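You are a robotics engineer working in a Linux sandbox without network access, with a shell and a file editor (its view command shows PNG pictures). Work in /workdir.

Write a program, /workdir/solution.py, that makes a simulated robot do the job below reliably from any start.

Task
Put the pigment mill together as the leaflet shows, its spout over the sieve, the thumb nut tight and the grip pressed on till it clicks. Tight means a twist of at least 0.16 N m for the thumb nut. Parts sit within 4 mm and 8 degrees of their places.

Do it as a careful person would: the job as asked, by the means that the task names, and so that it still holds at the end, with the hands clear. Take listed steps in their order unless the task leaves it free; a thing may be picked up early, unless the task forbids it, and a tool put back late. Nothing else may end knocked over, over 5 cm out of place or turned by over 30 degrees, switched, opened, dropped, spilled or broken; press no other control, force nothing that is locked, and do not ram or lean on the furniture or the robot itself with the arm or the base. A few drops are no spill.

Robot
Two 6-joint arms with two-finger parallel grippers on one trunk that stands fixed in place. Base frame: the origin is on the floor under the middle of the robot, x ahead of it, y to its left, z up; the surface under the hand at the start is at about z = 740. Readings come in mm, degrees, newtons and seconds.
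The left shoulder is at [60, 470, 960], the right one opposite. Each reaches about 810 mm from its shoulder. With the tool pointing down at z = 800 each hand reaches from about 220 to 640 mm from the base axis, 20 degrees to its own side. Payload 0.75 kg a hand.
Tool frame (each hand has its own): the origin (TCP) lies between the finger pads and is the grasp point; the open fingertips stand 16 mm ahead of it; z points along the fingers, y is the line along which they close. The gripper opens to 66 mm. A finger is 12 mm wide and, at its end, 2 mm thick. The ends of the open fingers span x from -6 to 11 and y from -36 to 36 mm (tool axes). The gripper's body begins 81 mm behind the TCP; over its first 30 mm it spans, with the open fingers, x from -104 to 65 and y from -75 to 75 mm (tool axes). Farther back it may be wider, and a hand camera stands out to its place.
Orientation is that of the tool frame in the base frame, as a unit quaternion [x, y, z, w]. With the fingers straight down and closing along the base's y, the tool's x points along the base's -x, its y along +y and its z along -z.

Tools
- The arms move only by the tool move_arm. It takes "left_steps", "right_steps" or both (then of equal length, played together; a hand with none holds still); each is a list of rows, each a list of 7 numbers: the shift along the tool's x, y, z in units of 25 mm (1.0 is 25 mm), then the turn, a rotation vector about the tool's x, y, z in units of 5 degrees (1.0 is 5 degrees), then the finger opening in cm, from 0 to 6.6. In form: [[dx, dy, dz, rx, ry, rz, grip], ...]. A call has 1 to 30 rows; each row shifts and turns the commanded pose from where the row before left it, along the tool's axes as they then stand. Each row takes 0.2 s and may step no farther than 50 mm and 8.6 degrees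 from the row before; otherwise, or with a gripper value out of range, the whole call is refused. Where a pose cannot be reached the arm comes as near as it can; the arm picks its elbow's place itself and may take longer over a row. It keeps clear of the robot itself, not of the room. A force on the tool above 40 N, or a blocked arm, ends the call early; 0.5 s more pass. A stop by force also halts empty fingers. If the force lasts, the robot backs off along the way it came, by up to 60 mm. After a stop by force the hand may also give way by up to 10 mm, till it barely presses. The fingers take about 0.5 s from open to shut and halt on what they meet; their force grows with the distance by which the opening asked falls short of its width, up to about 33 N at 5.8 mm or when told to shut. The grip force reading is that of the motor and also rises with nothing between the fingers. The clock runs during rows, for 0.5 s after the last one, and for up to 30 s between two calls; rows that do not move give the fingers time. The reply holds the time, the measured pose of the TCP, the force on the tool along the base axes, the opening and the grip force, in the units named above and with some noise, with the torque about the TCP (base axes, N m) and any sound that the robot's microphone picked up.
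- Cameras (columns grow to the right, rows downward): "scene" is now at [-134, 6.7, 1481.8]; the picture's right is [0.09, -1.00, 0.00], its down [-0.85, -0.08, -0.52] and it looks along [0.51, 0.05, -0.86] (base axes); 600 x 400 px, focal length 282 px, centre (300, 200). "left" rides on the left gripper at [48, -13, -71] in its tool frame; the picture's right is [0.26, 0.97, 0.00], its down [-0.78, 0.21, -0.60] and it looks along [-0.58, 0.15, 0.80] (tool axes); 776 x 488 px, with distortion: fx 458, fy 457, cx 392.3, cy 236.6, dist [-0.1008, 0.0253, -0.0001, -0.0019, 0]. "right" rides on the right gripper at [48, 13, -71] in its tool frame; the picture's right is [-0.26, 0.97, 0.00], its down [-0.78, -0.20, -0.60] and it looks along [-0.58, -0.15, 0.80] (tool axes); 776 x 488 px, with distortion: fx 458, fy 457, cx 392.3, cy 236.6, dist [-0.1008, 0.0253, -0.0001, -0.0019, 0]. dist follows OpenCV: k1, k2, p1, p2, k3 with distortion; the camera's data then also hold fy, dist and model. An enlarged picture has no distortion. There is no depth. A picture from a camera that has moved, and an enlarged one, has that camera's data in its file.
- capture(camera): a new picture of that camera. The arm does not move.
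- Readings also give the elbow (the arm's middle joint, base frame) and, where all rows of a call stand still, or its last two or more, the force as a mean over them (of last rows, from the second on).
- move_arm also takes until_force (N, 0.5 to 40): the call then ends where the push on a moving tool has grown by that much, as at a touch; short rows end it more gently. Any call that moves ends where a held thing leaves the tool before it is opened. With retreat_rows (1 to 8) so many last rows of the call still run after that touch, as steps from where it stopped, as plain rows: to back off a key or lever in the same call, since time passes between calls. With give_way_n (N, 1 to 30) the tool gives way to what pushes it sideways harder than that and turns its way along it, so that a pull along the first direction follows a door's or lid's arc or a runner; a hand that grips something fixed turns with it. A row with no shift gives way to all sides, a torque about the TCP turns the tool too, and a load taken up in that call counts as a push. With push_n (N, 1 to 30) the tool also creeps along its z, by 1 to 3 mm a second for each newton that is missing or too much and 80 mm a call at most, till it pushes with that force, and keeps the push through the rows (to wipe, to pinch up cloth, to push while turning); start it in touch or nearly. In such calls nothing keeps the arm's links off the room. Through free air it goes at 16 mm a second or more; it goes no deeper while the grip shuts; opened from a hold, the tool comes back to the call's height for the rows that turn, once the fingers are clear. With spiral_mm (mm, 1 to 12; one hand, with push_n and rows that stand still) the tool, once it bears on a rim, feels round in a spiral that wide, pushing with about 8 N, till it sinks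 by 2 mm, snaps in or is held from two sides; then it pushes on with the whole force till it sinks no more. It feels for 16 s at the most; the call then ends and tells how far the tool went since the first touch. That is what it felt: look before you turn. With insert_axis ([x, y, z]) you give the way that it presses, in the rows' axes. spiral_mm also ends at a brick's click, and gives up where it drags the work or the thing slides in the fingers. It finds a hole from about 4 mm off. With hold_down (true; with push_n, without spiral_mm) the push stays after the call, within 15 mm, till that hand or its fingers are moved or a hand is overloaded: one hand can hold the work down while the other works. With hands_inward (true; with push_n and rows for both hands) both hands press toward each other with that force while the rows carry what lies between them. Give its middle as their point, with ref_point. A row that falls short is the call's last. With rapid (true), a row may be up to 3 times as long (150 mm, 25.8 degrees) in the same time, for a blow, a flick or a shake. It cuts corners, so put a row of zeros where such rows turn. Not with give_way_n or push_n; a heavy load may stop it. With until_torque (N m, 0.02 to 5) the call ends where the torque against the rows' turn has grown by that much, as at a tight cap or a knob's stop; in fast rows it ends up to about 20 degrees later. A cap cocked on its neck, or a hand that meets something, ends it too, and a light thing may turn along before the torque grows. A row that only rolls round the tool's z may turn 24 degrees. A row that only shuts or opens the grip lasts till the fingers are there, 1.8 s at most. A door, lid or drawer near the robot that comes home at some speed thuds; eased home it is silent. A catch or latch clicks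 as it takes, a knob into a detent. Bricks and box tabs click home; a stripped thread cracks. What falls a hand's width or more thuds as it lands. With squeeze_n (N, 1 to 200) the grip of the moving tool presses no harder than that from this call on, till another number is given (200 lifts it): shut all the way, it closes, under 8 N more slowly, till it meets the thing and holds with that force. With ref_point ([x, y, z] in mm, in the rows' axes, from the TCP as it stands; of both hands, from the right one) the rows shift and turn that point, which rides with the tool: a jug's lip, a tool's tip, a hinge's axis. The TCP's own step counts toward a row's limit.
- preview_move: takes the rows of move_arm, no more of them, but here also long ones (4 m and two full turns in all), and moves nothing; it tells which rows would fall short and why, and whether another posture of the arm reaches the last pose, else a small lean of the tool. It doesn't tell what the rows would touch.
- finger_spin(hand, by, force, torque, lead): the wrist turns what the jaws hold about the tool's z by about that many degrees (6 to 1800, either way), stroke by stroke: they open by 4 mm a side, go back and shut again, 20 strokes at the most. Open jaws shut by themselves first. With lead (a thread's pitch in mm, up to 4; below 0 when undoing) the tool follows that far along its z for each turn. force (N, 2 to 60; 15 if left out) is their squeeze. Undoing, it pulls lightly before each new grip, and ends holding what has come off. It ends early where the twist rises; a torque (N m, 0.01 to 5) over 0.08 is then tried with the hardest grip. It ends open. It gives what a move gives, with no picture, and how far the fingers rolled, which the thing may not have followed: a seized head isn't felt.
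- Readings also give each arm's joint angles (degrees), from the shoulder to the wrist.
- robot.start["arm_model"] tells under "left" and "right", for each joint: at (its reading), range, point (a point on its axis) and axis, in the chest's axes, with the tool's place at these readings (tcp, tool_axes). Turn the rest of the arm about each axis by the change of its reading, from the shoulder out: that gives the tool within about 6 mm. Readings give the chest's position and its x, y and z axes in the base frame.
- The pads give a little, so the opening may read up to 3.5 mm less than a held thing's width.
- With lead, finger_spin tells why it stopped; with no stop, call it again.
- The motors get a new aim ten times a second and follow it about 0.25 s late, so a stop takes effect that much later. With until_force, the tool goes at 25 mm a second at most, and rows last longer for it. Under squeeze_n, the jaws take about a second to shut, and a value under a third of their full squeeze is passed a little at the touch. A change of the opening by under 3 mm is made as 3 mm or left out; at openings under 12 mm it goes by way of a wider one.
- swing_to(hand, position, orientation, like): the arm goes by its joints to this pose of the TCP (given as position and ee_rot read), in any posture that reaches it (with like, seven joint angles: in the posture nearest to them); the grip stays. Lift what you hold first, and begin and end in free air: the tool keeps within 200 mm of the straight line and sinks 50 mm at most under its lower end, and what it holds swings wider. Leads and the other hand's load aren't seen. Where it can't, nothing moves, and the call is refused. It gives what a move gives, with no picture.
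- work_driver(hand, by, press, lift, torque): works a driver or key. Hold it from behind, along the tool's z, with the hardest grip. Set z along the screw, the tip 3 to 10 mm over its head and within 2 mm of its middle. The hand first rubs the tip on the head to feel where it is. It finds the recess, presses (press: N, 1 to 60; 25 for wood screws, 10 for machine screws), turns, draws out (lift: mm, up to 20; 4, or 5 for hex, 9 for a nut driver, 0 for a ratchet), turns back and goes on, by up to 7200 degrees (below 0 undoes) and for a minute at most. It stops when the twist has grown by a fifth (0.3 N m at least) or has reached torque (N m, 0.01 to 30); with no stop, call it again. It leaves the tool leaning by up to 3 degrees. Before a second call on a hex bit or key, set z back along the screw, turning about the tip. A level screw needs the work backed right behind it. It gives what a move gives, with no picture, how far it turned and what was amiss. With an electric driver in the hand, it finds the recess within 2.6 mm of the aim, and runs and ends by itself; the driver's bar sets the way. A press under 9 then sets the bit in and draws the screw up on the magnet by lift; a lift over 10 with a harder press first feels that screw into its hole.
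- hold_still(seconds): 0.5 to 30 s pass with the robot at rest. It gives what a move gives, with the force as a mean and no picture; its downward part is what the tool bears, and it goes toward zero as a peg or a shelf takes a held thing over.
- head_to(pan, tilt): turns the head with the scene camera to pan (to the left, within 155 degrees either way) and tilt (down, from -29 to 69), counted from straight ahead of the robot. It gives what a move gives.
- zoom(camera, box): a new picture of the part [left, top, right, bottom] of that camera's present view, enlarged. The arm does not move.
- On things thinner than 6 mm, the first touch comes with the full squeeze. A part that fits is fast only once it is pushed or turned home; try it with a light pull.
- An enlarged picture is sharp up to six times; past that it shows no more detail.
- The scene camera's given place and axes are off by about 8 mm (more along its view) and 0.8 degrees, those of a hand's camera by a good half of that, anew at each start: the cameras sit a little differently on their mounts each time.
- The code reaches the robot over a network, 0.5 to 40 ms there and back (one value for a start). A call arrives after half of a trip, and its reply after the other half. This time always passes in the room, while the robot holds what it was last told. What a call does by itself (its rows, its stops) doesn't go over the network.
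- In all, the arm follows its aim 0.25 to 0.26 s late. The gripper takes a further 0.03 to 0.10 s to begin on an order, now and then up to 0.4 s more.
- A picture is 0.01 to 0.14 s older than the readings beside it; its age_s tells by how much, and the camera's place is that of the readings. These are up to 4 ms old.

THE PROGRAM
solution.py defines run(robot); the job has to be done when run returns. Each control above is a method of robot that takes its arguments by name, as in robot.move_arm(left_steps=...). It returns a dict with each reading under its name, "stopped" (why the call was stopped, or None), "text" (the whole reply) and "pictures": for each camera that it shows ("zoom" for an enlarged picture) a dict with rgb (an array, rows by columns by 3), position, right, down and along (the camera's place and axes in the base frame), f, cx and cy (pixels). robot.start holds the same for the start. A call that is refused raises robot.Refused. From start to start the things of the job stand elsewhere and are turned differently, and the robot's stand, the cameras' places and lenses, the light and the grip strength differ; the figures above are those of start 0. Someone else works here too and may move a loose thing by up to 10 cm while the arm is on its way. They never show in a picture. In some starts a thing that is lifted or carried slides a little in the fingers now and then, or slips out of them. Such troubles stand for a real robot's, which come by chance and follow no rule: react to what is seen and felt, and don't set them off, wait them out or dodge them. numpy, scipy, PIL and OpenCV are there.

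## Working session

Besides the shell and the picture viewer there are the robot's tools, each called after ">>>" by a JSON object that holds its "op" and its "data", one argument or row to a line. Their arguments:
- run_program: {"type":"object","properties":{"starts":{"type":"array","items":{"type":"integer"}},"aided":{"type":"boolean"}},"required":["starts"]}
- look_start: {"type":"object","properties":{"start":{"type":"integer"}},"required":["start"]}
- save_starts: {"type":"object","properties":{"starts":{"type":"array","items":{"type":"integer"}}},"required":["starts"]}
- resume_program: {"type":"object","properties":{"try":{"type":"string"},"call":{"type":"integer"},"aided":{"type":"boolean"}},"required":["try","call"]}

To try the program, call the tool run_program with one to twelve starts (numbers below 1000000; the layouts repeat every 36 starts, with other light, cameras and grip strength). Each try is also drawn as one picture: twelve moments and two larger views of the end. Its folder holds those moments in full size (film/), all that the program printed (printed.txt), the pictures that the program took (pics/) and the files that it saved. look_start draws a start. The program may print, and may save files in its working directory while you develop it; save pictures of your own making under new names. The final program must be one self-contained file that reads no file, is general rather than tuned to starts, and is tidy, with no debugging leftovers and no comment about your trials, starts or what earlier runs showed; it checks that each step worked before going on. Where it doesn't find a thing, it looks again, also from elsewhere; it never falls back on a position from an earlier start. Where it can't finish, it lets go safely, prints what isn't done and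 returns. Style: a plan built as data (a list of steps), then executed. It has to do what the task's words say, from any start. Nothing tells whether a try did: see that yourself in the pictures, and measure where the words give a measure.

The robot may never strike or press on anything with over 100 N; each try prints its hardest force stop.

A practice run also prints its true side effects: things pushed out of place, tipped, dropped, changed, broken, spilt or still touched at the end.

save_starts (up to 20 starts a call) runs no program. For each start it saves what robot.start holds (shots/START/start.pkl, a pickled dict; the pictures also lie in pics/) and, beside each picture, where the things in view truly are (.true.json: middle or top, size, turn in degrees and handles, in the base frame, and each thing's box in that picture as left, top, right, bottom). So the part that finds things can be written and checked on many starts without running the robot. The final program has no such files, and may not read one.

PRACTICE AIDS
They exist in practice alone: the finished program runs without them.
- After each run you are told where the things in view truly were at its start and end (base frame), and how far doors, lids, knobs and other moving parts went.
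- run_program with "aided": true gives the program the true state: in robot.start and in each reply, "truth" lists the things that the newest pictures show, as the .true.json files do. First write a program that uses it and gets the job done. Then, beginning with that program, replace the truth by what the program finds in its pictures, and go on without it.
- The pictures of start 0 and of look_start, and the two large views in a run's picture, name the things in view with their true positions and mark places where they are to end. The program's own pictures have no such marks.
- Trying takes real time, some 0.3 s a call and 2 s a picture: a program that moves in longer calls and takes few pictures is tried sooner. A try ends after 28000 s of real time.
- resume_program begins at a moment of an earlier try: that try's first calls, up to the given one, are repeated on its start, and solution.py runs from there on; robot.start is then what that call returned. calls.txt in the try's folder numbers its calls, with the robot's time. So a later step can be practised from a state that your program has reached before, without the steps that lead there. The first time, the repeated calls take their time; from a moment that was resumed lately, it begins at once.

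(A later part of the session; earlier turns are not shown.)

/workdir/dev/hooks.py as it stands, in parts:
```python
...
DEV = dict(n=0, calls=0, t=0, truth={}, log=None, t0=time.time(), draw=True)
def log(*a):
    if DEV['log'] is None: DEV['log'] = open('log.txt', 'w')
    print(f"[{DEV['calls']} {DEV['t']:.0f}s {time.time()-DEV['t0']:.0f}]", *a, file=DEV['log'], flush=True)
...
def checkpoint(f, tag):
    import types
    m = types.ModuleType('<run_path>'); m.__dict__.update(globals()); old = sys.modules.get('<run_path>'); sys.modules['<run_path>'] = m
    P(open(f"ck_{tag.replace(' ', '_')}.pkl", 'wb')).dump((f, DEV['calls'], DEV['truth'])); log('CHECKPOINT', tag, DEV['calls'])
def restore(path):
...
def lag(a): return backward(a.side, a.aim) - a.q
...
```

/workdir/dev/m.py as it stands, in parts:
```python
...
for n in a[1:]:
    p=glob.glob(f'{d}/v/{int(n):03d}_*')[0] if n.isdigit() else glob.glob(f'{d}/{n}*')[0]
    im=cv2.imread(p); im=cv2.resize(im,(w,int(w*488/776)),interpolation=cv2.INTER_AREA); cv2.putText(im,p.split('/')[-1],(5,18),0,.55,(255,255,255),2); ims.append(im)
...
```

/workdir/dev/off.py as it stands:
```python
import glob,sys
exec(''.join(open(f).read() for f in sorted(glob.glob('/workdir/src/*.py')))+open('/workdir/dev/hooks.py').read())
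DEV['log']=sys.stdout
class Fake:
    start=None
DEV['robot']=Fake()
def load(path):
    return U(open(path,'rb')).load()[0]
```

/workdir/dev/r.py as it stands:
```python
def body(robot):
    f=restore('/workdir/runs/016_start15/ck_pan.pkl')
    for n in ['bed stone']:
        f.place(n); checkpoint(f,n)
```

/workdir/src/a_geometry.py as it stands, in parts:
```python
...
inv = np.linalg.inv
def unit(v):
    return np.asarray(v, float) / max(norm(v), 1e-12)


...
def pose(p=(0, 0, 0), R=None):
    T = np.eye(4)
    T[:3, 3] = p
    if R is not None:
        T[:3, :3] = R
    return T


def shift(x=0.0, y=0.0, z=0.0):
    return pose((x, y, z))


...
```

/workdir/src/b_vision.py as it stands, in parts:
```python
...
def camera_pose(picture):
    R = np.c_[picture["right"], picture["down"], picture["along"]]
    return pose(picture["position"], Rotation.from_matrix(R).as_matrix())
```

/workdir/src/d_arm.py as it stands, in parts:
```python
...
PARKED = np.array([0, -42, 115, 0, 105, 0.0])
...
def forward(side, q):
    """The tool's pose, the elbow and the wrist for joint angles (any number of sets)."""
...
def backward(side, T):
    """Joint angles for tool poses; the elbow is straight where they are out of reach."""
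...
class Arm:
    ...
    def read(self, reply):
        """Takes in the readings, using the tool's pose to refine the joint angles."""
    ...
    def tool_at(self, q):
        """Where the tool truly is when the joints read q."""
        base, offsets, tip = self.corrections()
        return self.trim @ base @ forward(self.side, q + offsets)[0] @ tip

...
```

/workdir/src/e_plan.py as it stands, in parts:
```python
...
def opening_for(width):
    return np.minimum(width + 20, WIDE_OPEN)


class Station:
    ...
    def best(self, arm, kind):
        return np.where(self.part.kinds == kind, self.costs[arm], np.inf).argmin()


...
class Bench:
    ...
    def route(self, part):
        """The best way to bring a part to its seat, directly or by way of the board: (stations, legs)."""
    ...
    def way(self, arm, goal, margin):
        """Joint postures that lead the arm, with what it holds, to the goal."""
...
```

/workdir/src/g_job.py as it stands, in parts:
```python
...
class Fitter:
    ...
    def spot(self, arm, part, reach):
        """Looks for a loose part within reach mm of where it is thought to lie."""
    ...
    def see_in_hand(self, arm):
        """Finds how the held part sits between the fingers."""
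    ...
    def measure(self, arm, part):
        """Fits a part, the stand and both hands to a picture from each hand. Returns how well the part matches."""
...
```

View /tmp/m.jpg

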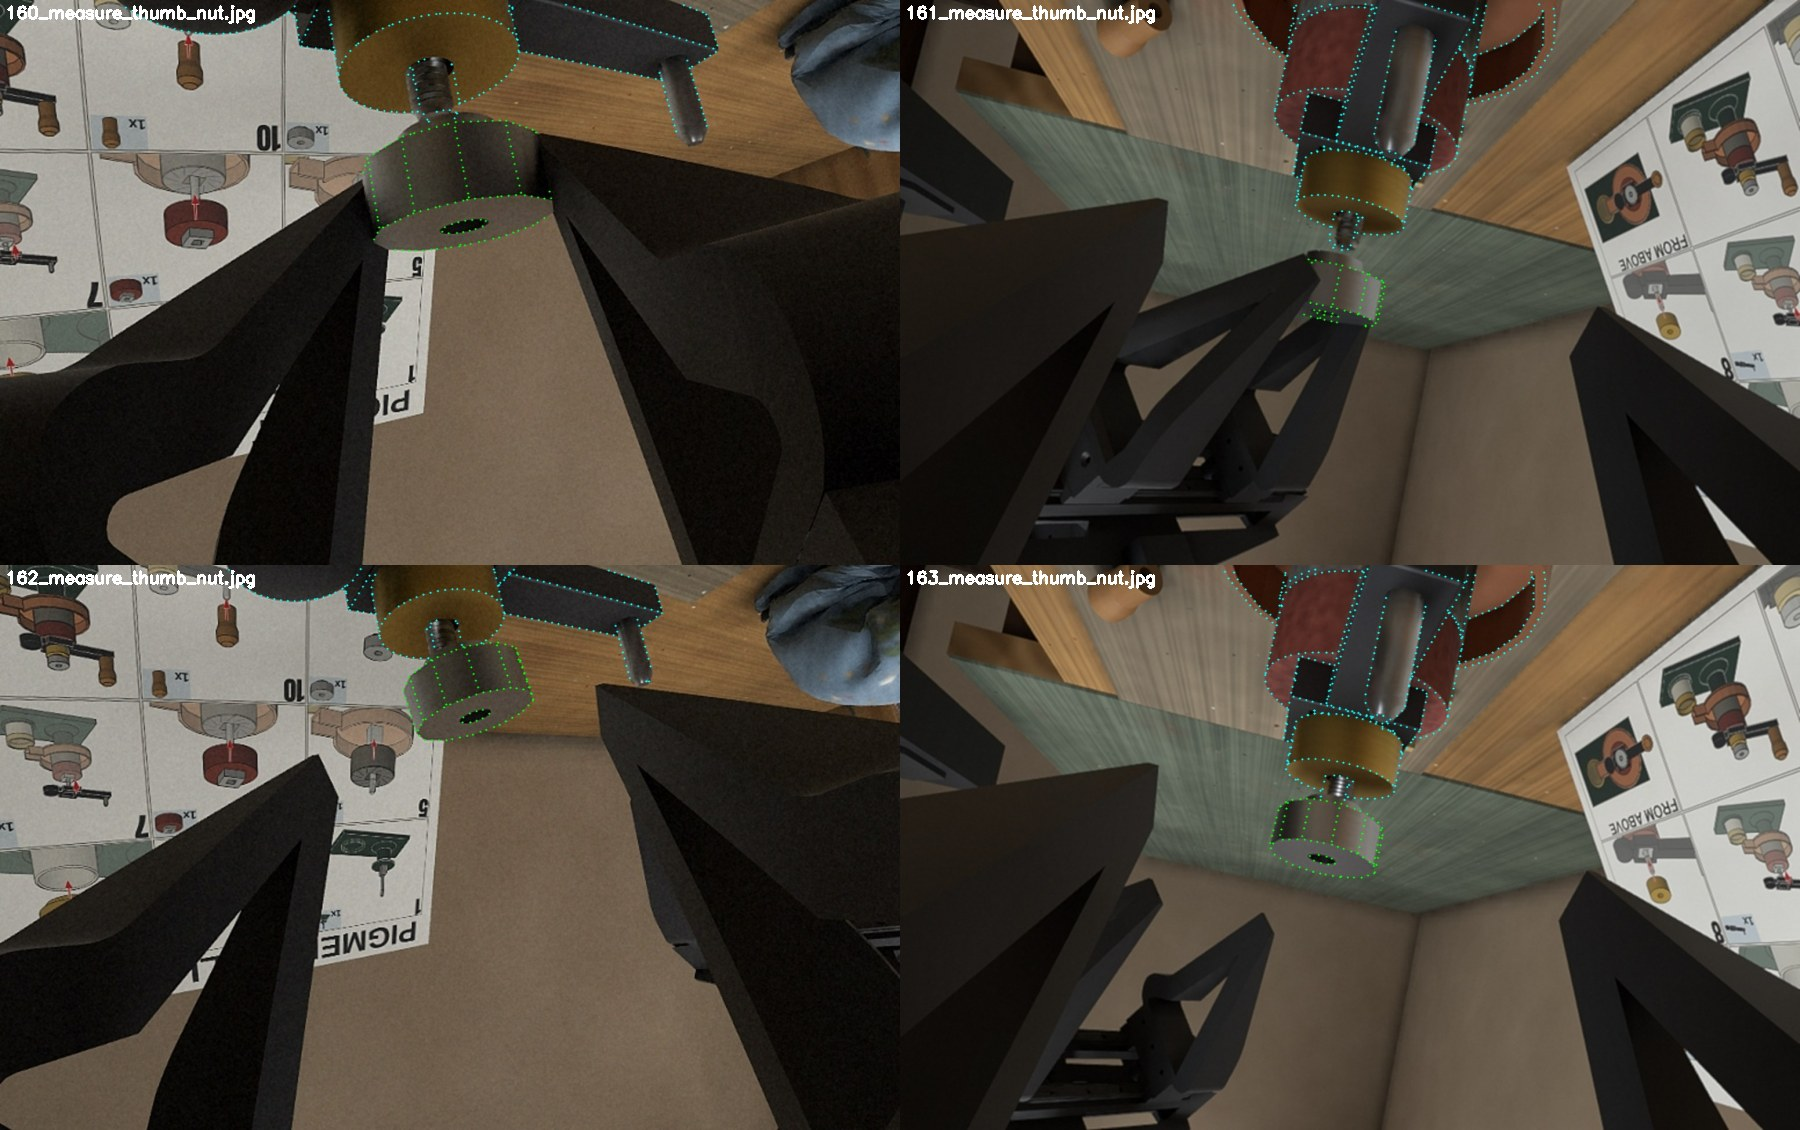

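```bash
cd /workdir && cat > dev/crop.py <<'E'
import sys,glob,cv2,numpy as np
# crop.py run n1 n2 ... : crops round the green dots
a=sys.argv[1:]; d=glob.glob('/workdir/runs/'+a[0]+'*')[0]; ims=[]; W,H=640,500
for n in a[1:]:
    p=glob.glob(f'{d}/v/{int(n):03d}_*')[0]; im=cv2.imread(p)
    y,x=np.nonzero((im[...,1]>200)&(im[...,0]<70)&(im[...,2]<70))
    if len(x)<5: x=np.array([0,im.shape[1]]); y=np.array([0,im.shape[0]])
    cx,cy=(x.min()+x.max())/2,(y.min()+y.max())/2; k=min(W/(np.ptp(x)*1.15+30),H/(np.ptp(y)*1.15+30),3)
    im=cv2.warpAffine(im,np.array([[k,0,W/2-k*cx],[0,k,H/2-k*cy]]),(W,H),flags=cv2.INTER_CUBIC); im=(255*(im/255)**.7).astype(np.uint8)
    cv2.putText(im,p.split('/')[-1],(5,18),0,.55,(255,255,255),2); ims.append(im)
while len(ims)%3: ims.append(ims[0]*0)
cv2.imwrite('/tmp/m.jpg',np.vstack([np.hstack(ims[i:i+3]) for i in range(0,len(ims),3)]),[1,90])
E
python3 dev/crop.py 016_start18 99 100 103 115 132 135 151 152 161
```

```text
(no output)
```

View /tmp/m.jpg

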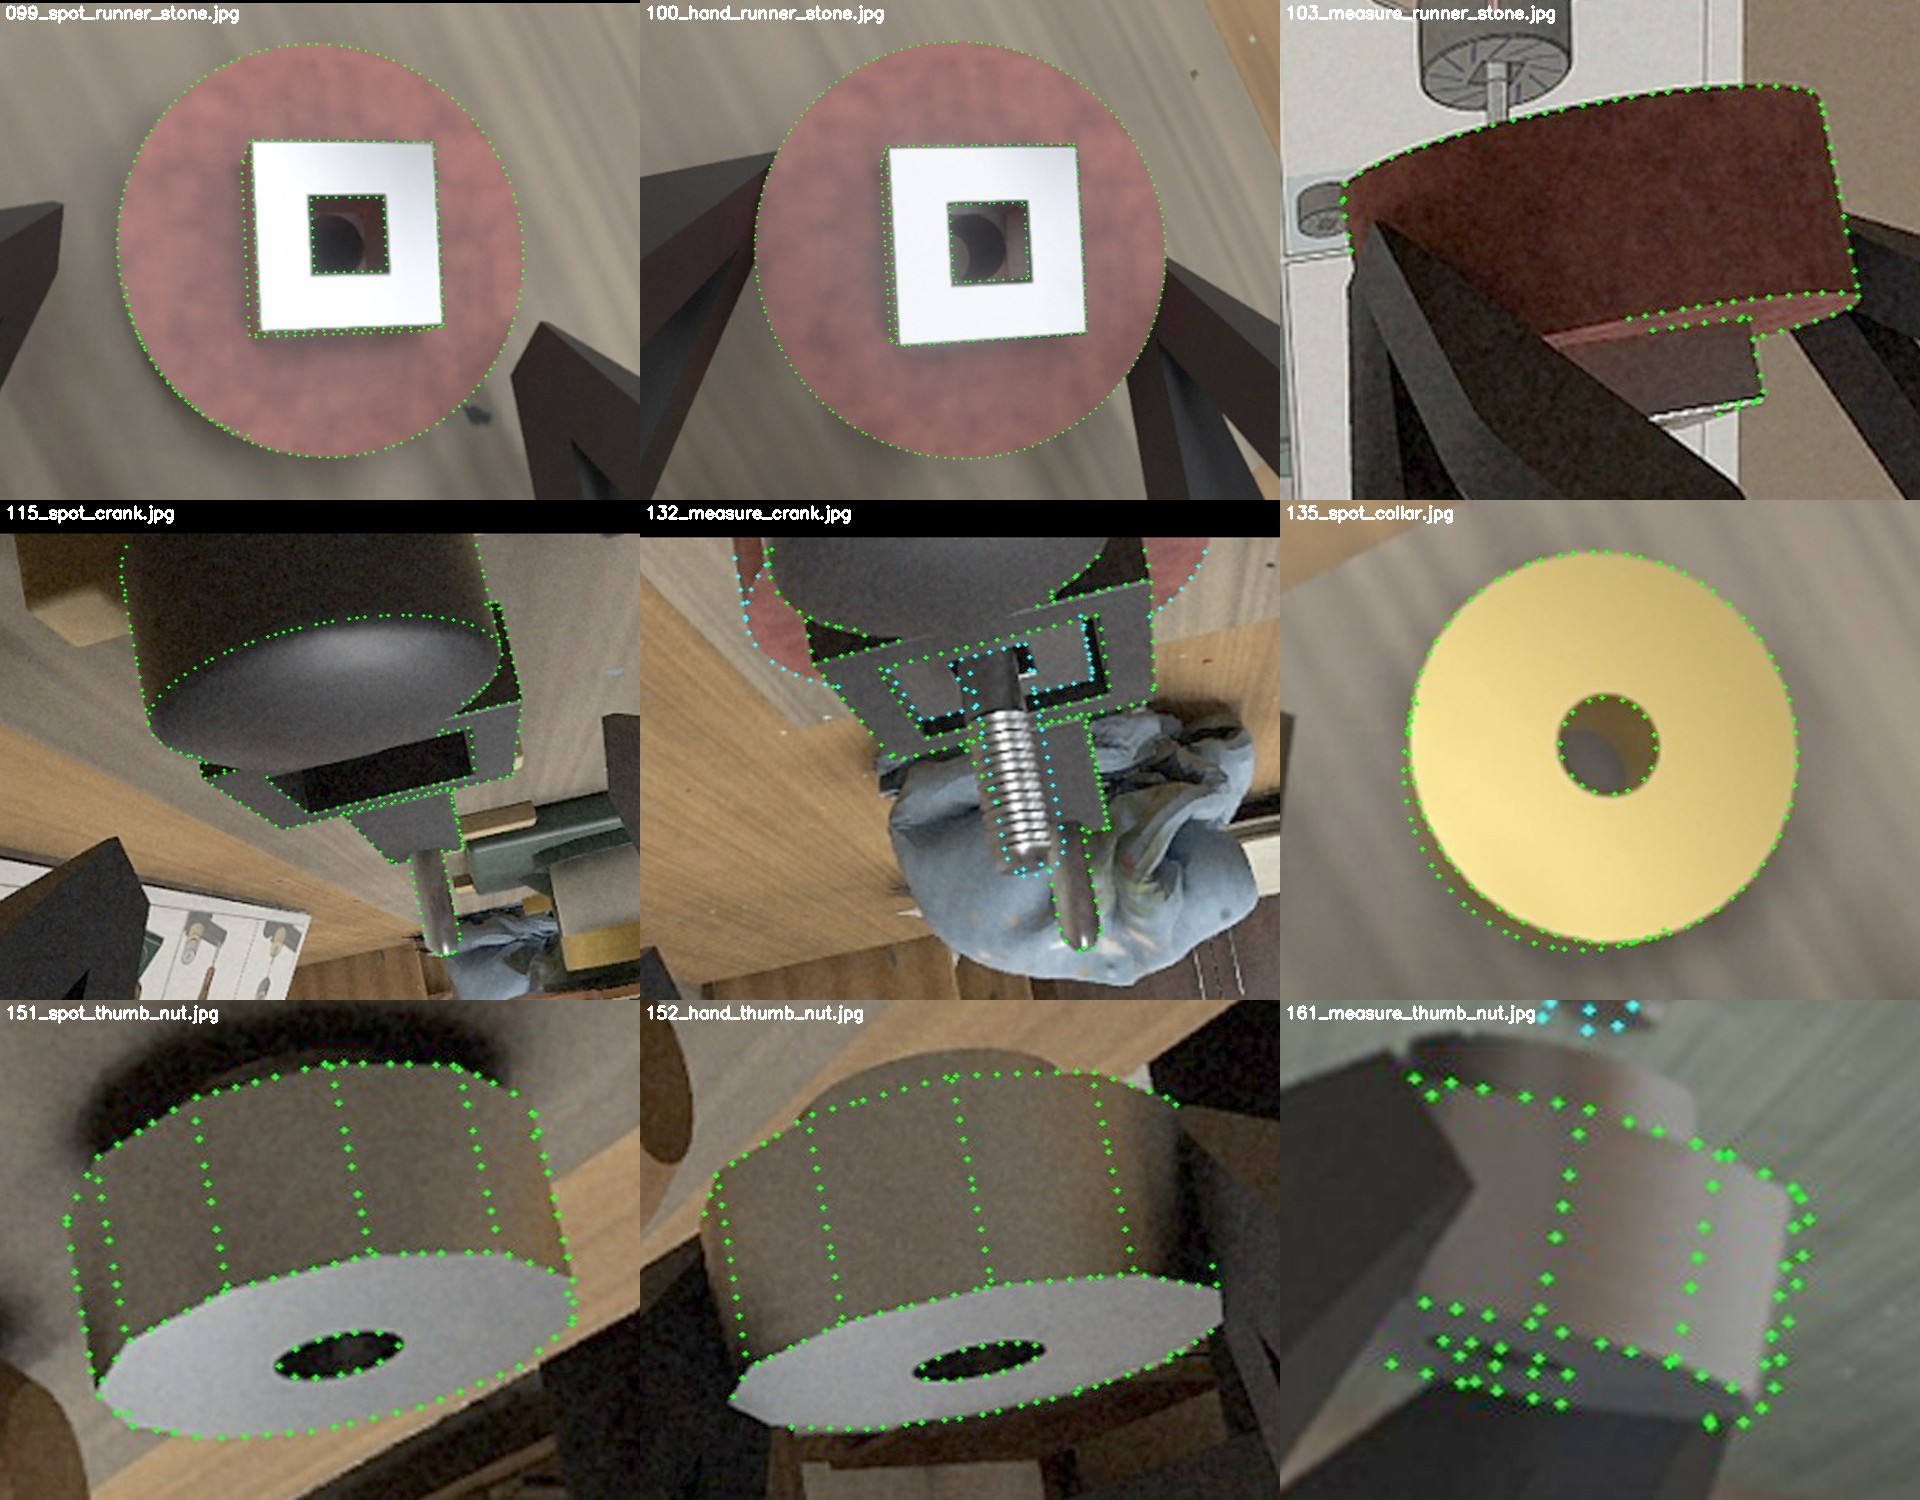

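```bash
cd /workdir && ls runs/016_start18/pics/*.png | xargs -n1 basename | tr '\n' ' ' | cut -c1-900; echo; grep -n "capture\|zoom" runs/016_start18/calls.txt | head -32 | cut -d: -f2 | tr '\n' ';'; cat runs/016_start18/pics/$(ls runs/016_start18/pics | grep json | tail -1)
cat > /tmp/t.py <<'E'
exec(open('/workdir/dev/off.py').read())
def arms(side,q):
    # torque about each joint (Nm) per N of weight at the tool
    T=forward(side,q+0.01*np.eye(7,6,-1))[0]
    return -(T[1:,2,3]-T[0,2,3])/np.radians(.01)/1000
for r in ('016_start13','016_start15','016_start18'):
    L=pickle.load(open(f'/workdir/runs/{r}/lag.pkl','rb'))
    for side in (-1,1):
        for name in [None,'cup','sieve','pan','bed stone','runner stone','crank','collar','thumb nut']:
            S=[x for x in L if x[0]==side and (x[5][0] if x[5] else None)==name and np.abs(x[2]).max()<4 and x[6]]
            if len(S)<4: continue
            q=np.array([x[1] for x in S]); lg=np.array([x[2] for x in S]); d=np.array([x[4] for x in S]); way=np.array([x[3] for x in S])
            out=[]
            for j in range(6):
                m=(np.abs(d[:,j])>.4)&(np.abs(way[:,j])==1)
                lo,hi=lg[m&(way[:,j]<0),j],lg[m&(way[:,j]>0),j]
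                out.append('%5.2f/%5.2f'%(np.median(lo) if len(lo) else np.nan,np.median(hi) if len(hi) else np.nan))
            print(r[-2:],side,f'{str(name):13s}',f'{len(S):3d}',' '.join(out),np.mean([arms(side,x) for x in q],0))
E
python3 /tmp/t.py
```

```text
000_left.png 000_right.png 000_scene.png 008_scene.png 009_zoom.png 010_zoom.png 011_zoom.png 012_zoom.png 013_zoom.png 014_zoom.png 015_zoom.png 016_zoom.png 017_zoom.png 021_left.png 023_left.png 025_left.png 028_left.png 030_left.png 033_left.png 036_left.png 038_left.png 041_left.png 047_right.png 049_right.png 051_right.png 054_right.png 056_right.png 059_right.png 062_right.png 064_right.png 067_right.png 072_right.png 074_right.png 080_right.png 086_right.png 087_right.png 088_zoom.png 092_right.png 093_zoom.png 098_right.png 099_zoom.png 103_right.png 104_zoom.png 109_right.png 110_zoom.png 120_right.png 121_zoom.png 127_right.png 129_right.png 133_right.png 137_right.png 138_right.png 139_zoom.png 144_right.png 145_zoom.png 152_right.png 153_zoom.png 159_left.png 161_left.png 167_left.png 172_left.png 173_left.png 174_zoom.png 179_left.png 180_zoom.png 184_left.png 185_zoom.png 

6 11.9 s capture;7 11.9 s zoom;8 13.8 s zoom;9 13.9 s zoom;10 13.9 s zoom;11 13.9 s zoom;12 13.9 s zoom;13 13.9 s zoom;14 13.9 s zoom;15 13.9 s zoom;18 20.7 s capture;20 22.2 s capture;22 23.6 s capture;24 25.3 s capture;26 29.6 s capture;28 35.7 s capture;30 41.2 s capture;32 46.1 s capture;34 49.4 s capture;38 62.4 s capture;40 63.8 s capture;42 65.2 s capture;44 66.5 s capture;46 70.1 s capture;48 73.3 s capture;50 78.5 s capture;52 81.8 s capture;54 85.4 s capture;57 97.3 s capture;59 99.1 s capture;64 105.8 s capture;68 125.1 s capture;{"position": [510.2, 238.7, 972.3], "right": [0.9644, 0.159, -0.2114], "down": [0.2196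, -0.0347, 0.975], "along": [0.1477, -0.9866, -0.0684], "f": 564.4, "cx": 391.0, "cy": 312.4, "age_s": 0.051}13 -1 None           20 -0.25/ 0.27 -0.74/-0.30 -1.04/ 0.04 -0.19/ 0.31  0.19/-0.01 -0.39/ 0.35 [ 0.    0.42  0.27  0.01 -0.02  0.  ]
13 -1 pan            12   nan/ 0.22 -2.17/-0.47 -1.37/-0.83  0.34/ 0.56  0.23/ 0.08 -0.24/ 0.13 [ 0.    0.54  0.28 -0.08 -0.02  0.  ]
13 -1 bed stone      60 -0.28/ 0.10 -2.16/-0.24 -1.57/-0.41  0.06/ 0.31 -0.42/ 0.12 -0.57/ 0.25 [0.   0.59 0.38 0.03 0.08 0.  ]
13 1 None           20 -0.12/ 0.39 -0.48/-0.57 -0.77/-0.02 -0.29/ 0.35 -0.13/ 0.13 -0.16/ 0.47 [ 0.    0.43  0.3  -0.    0.01  0.  ]
13 1 cup            17   nan/ 0.33 -1.71/-0.86 -0.50/ 0.44 -0.12/ 0.11 -0.83/-0.34 -0.19/  nan [0.   0.58 0.32 0.   0.04 0.  ]
13 1 sieve           8 -0.22/  nan -2.31/-0.92 -0.79/ 0.10  0.09/  nan -0.37/-0.22   nan/ 0.24 [ 0.    0.58  0.32 -0.    0.04  0.  ]
15 -1 None           20 -0.28/ 0.29 -0.34/-0.49 -0.64/ 0.08 -0.12/ 0.45 -0.15/-0.10 -0.25/ 0.13 [ 0.    0.42  0.28  0.02 -0.01  0.  ]
15 -1 pan            17 -0.23/  nan -2.42/-0.90 -0.70/ 0.23   nan/ 0.50 -0.57/-0.20 -0.62/ 0.16 [ 0.    0.54  0.31 -0.09  0.01  0.  ]
15 -1 bed stone      43 -0.33/  nan -2.68/-0.96 -0.89/ 0.03  0.57/ 0.35 -0.74/-0.37 -0.25/-0.09 [ 0.    0.59  0.39 -0.01  0.11  0.  ]
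15 1 None           21 -0.19/ 0.31 -1.42/-0.66 -0.74/ 0.03  0.03/ 0.53 -0.25/-0.09 -0.43/ 0.27 [ 0.    0.44  0.29 -0.01  0.01  0.  ]
15 1 cup            17   nan/ 0.16 -2.20/-0.80 -0.91/ 0.31 -0.13/ 0.13 -0.25/ 0.20 -0.57/ 0.43 [ 0.    0.58  0.32 -0.01  0.04  0.  ]
15 1 sieve          17   nan/ 0.46 -2.46/-0.68 -0.75/ 0.22 -0.10/ 0.36 -0.23/-0.24 -0.31/ 0.59 [ 0.    0.58  0.33 -0.02  0.04  0.  ]
18 -1 None           35 -0.40/ 0.21 -1.51/-0.58 -0.71/-0.00 -0.25/ 0.31 -0.09/ 0.06 -0.42/ 0.43 [ 0.    0.43  0.28  0.01 -0.02  0.  ]
18 -1 pan            23 -0.38/  nan -2.54/  nan -1.22/ 0.06   nan/ 0.50 -0.25/ 0.25 -0.47/ 0.27 [ 0.    0.57  0.3  -0.1  -0.01  0.  ]
18 -1 bed stone      27   nan/ 0.26 -2.96/-1.04 -0.65/ 0.16 -0.49/-0.13 -0.70/ 0.07 -0.12/ 0.64 [0.   0.62 0.38 0.06 0.07 0.  ]
18 -1 runner stone   17   nan/ 0.15 -2.95/  nan   nan/ 0.26 -0.34/-0.32 -0.65/-0.17 -0.25/ 0.16 [0.   0.61 0.38 0.06 0.07 0.  ]
18 -1 collar         13 -0.44/ 0.05 -2.47/-1.15  0.34/ 0.28   nan/ 0.63 -0.75/-0.23 -0.22/-0.09 [ 0.    0.6   0.37 -0.07  0.06  0.  ]
18 1 None           35 -0.38/ 0.22 -1.71/-0.39 -1.23/-0.07 -0.03/ 0.57 -0.05/ 0.25 -0.41/ 0.09 [ 0.    0.43  0.28 -0.01 -0.01  0.  ]
18 1 cup            17   nan/  nan -1.81/-0.74 -0.54/-0.39  0.08/ 0.39 -0.05/ 0.17 -0.58/ 0.12 [ 0.    0.6   0.34 -0.04  0.05  0.  ]
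18 1 sieve           5 -0.20/ 0.19 -2.13/-0.71 -0.91/-0.05 -0.07/-0.23 -0.36/-0.04  0.01/ 0.11 [0.   0.6  0.34 0.07 0.04 0.  ]
18 1 crank          20   nan/ 0.26 -2.51/-0.24 -1.59/-0.94  0.46/ 0.79 -0.21/ 0.17  0.03/ 0.71 [ 0.    0.67  0.38 -0.11  0.05  0.  ]
18 1 thumb nut      11 -0.36/  nan -1.75/-0.19 -1.70/-0.64  0.30/ 0.83  0.24/ 0.38 -0.55/-0.04 [0.   0.66 0.41 0.02 0.11 0.  ]
```

```bash
cd /workdir && cat > dev/replay.py <<'E'
exec(open('/workdir/dev/off.py').read())
import json,re
from PIL import Image
def pictures(d):
    calls=[int(l.split()[0]) for l in open(d+'/calls.txt') if 'capture' in l or 'zoom' in l]
    pics=[p for p in sorted(glob.glob(d+'/pics/*.png'),key=lambda p:int(p.split('/')[-1].split('_')[0])) if not p.split('/')[-1].startswith('000')]
    return dict(zip(calls[len(calls)-len(pics):],pics))
def pic(p): return dict(json.load(open(p[:-3]+'json')),rgb=np.array(Image.open(p).convert('RGB')))
def snap(view,f,name):
    P=f.bench.parts
    return dict(view=(np.ascontiguousarray(view.rgb),view.f,view.centre,view.dist),cam=view.frame.world,name=name,
      frames={**{k:p.world for k,p in P.items() if p.found and (p.seated or k==name)},'stand':f.bench.stand.world},
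      arms=[(a.side,a.tool.T,a.width) for a in f.arms])
def replay(run):
    global dev_draw
    d='/workdir/runs/'+run; pics=pictures(d); out=[]; DEV['draw']=False; DEV['log']=open('/dev/null','w')
    Fake.start=dict(pictures={h:pic(f'{d}/pics/000_{h}.png') for h in('left','right')})
    f=load(d+'/ck_ready.pkl'); state={}
    def put(p):
        c=pic(p); T=camera_pose(c)
        name=[a for a in f.arms if a.name in p] or [a for a in f.arms if a is not state['arm']]
        a=name[0]; mount=pose((48,13*a.side,-71),np.c_[unit((-.26*a.side,.97,0)),(-.78,-.2*a.side,-.6),(-.58,-.15*a.side,.8)])
        mount[:3,:3]=MOUNT[a.side]
        a.q=backward(a.side,T@inv(mount)); a.tool.T=a.tool_at(a.q); return a,c
    MOUNT={a.side:a.camera.T[:3,:3] for a in f.arms}
    lines=open(d+'/log.txt').read().split('\n')
    for i,l in enumerate(lines):
        m=re.match(r'\[(\d+) \S+ \d+\] (.*)',l)
        if not m: continue
        n,t=int(m[1]),m[2]
        if t.startswith('CHECKPOINT'): f=load(d+'/ck_'+t[11:].rsplit(' ',1)[0].replace(' ','_')+'.pkl')
        if t.startswith('route'):
            part=f.parts[re.match(r'route (\D+) ',t)[1]]; st,legs=f.bench.route(part); arm=state['arm']=legs[0][1]; idx=st[0].best(arm,legs[0][2])
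            for a in f.arms: a.trim=np.eye(4); a.q=PARKED; a.tool.T=a.tool_at(a.q)
            arm.width=float(opening_for(part.widths[0]))
        if t.startswith('width'): arm.width=float(t.split()[1]); arm.held,part.parent,part.T=part,arm.tool,inv(part.grasps[idx])
        if t.startswith('height') and float(t.split()[1])>4: state['skip']=part.name
        m=re.match(r'#\d+ (spot|hand|measure) ',t)
        if m and state.get('skip')!=part.name and 'SEATED' not in lines[i+1]:
            for fi,s in zip(arm.fingers,(-1,1)): fi.T=shift(y=s*arm.width/2)
            queue=[put(pics[k])[1] for k in ([n-1,n] if m[1]=='measure' else [n])]; views=[]
            f.link.picture=lambda *a,**k: queue.pop(0)
            dev_draw=lambda tag,view,*a: views.append(view)
            try: f.spot(arm,part,20) if m[1]=='spot' else f.see_in_hand(arm) if m[1]=='hand' else f.measure(arm,part)
            except Trouble as e: print(e); continue
            out.append((m[1],[snap(v,f,part.name) for v in views]))
    pickle.dump(out,open(f'/workdir/data/{run}.pkl','wb')); print(run,len(out))
for r in sys.argv[1:]: replay(r)
E
mkdir -p data; (python3 dev/replay.py 016_start18 016_start15 > /tmp/a.log 2>&1 &) ; python3 dev/replay.py 016_start13; sleep 60; cat /tmp/a.log
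cat > /tmp/t.py <<'E'
exec(open('/workdir/dev/off.py').read())
def arms(side,q):
    T=forward(side,q+0.01*np.eye(7,6,-1))[0]
    return -(T[1:,2,3]-T[0,2,3])/np.radians(.01)/1000
S=[x for r in ('016_start13','016_start15','016_start18') for x in pickle.load(open(f'/workdir/runs/{r}/lag.pkl','rb')) if np.abs(x[2]).max()<4 and x[6]]
q=np.array([x[1] for x in S]); lg=np.array([x[2] for x in S]); d=np.array([x[4] for x in S]); way=np.array([x[3] for x in S]); A=np.array([arms(x[0],x[1]) for x in S])
heavy=np.array([bool(x[5]) and 'stone' in x[5][0] for x in S]); pan=np.array([bool(x[5]) and x[5][0] in('pan','crank') for x in S])
for j in range(6):
    m=(np.abs(d[:,j])>(1.0))&(np.abs(way[:,j])==1); a=A[:,j]; w=way[:,j]
    X=np.c_[np.ones(len(a)),a,w,w*np.abs(a),a*heavy,a*pan][m]; y=lg[m,j]
    c=least_squares(lambda c:np.r_[X@c-y,c*.02],np.zeros(6),loss='soft_l1',f_scale=.3).x
    print(j,m.sum(),c,np.median(np.abs(X@c-y)).round(2))
E
python3 /tmp/t.py
```

```text
016_start13 36
016_start18 76
016_start15 38
0 140 [-0.02  0.    0.27  0.    0.    0.  ] 0.1
1 174 [ 0.13 -2.71 -0.12  1.64 -0.57 -0.23] 0.17
2 170 [-0.19 -0.81  0.19  0.69 -0.32 -1.3 ] 0.25
3 170 [ 0.13 -3.35  0.11  0.07 -3.64  0.44] 0.16
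4 200 [-0.06 -2.68  0.12 -0.42 -1.16  1.14] 0.16
5 189 [-0.01  0.    0.35  0.    0.    0.  ] 0.26
```

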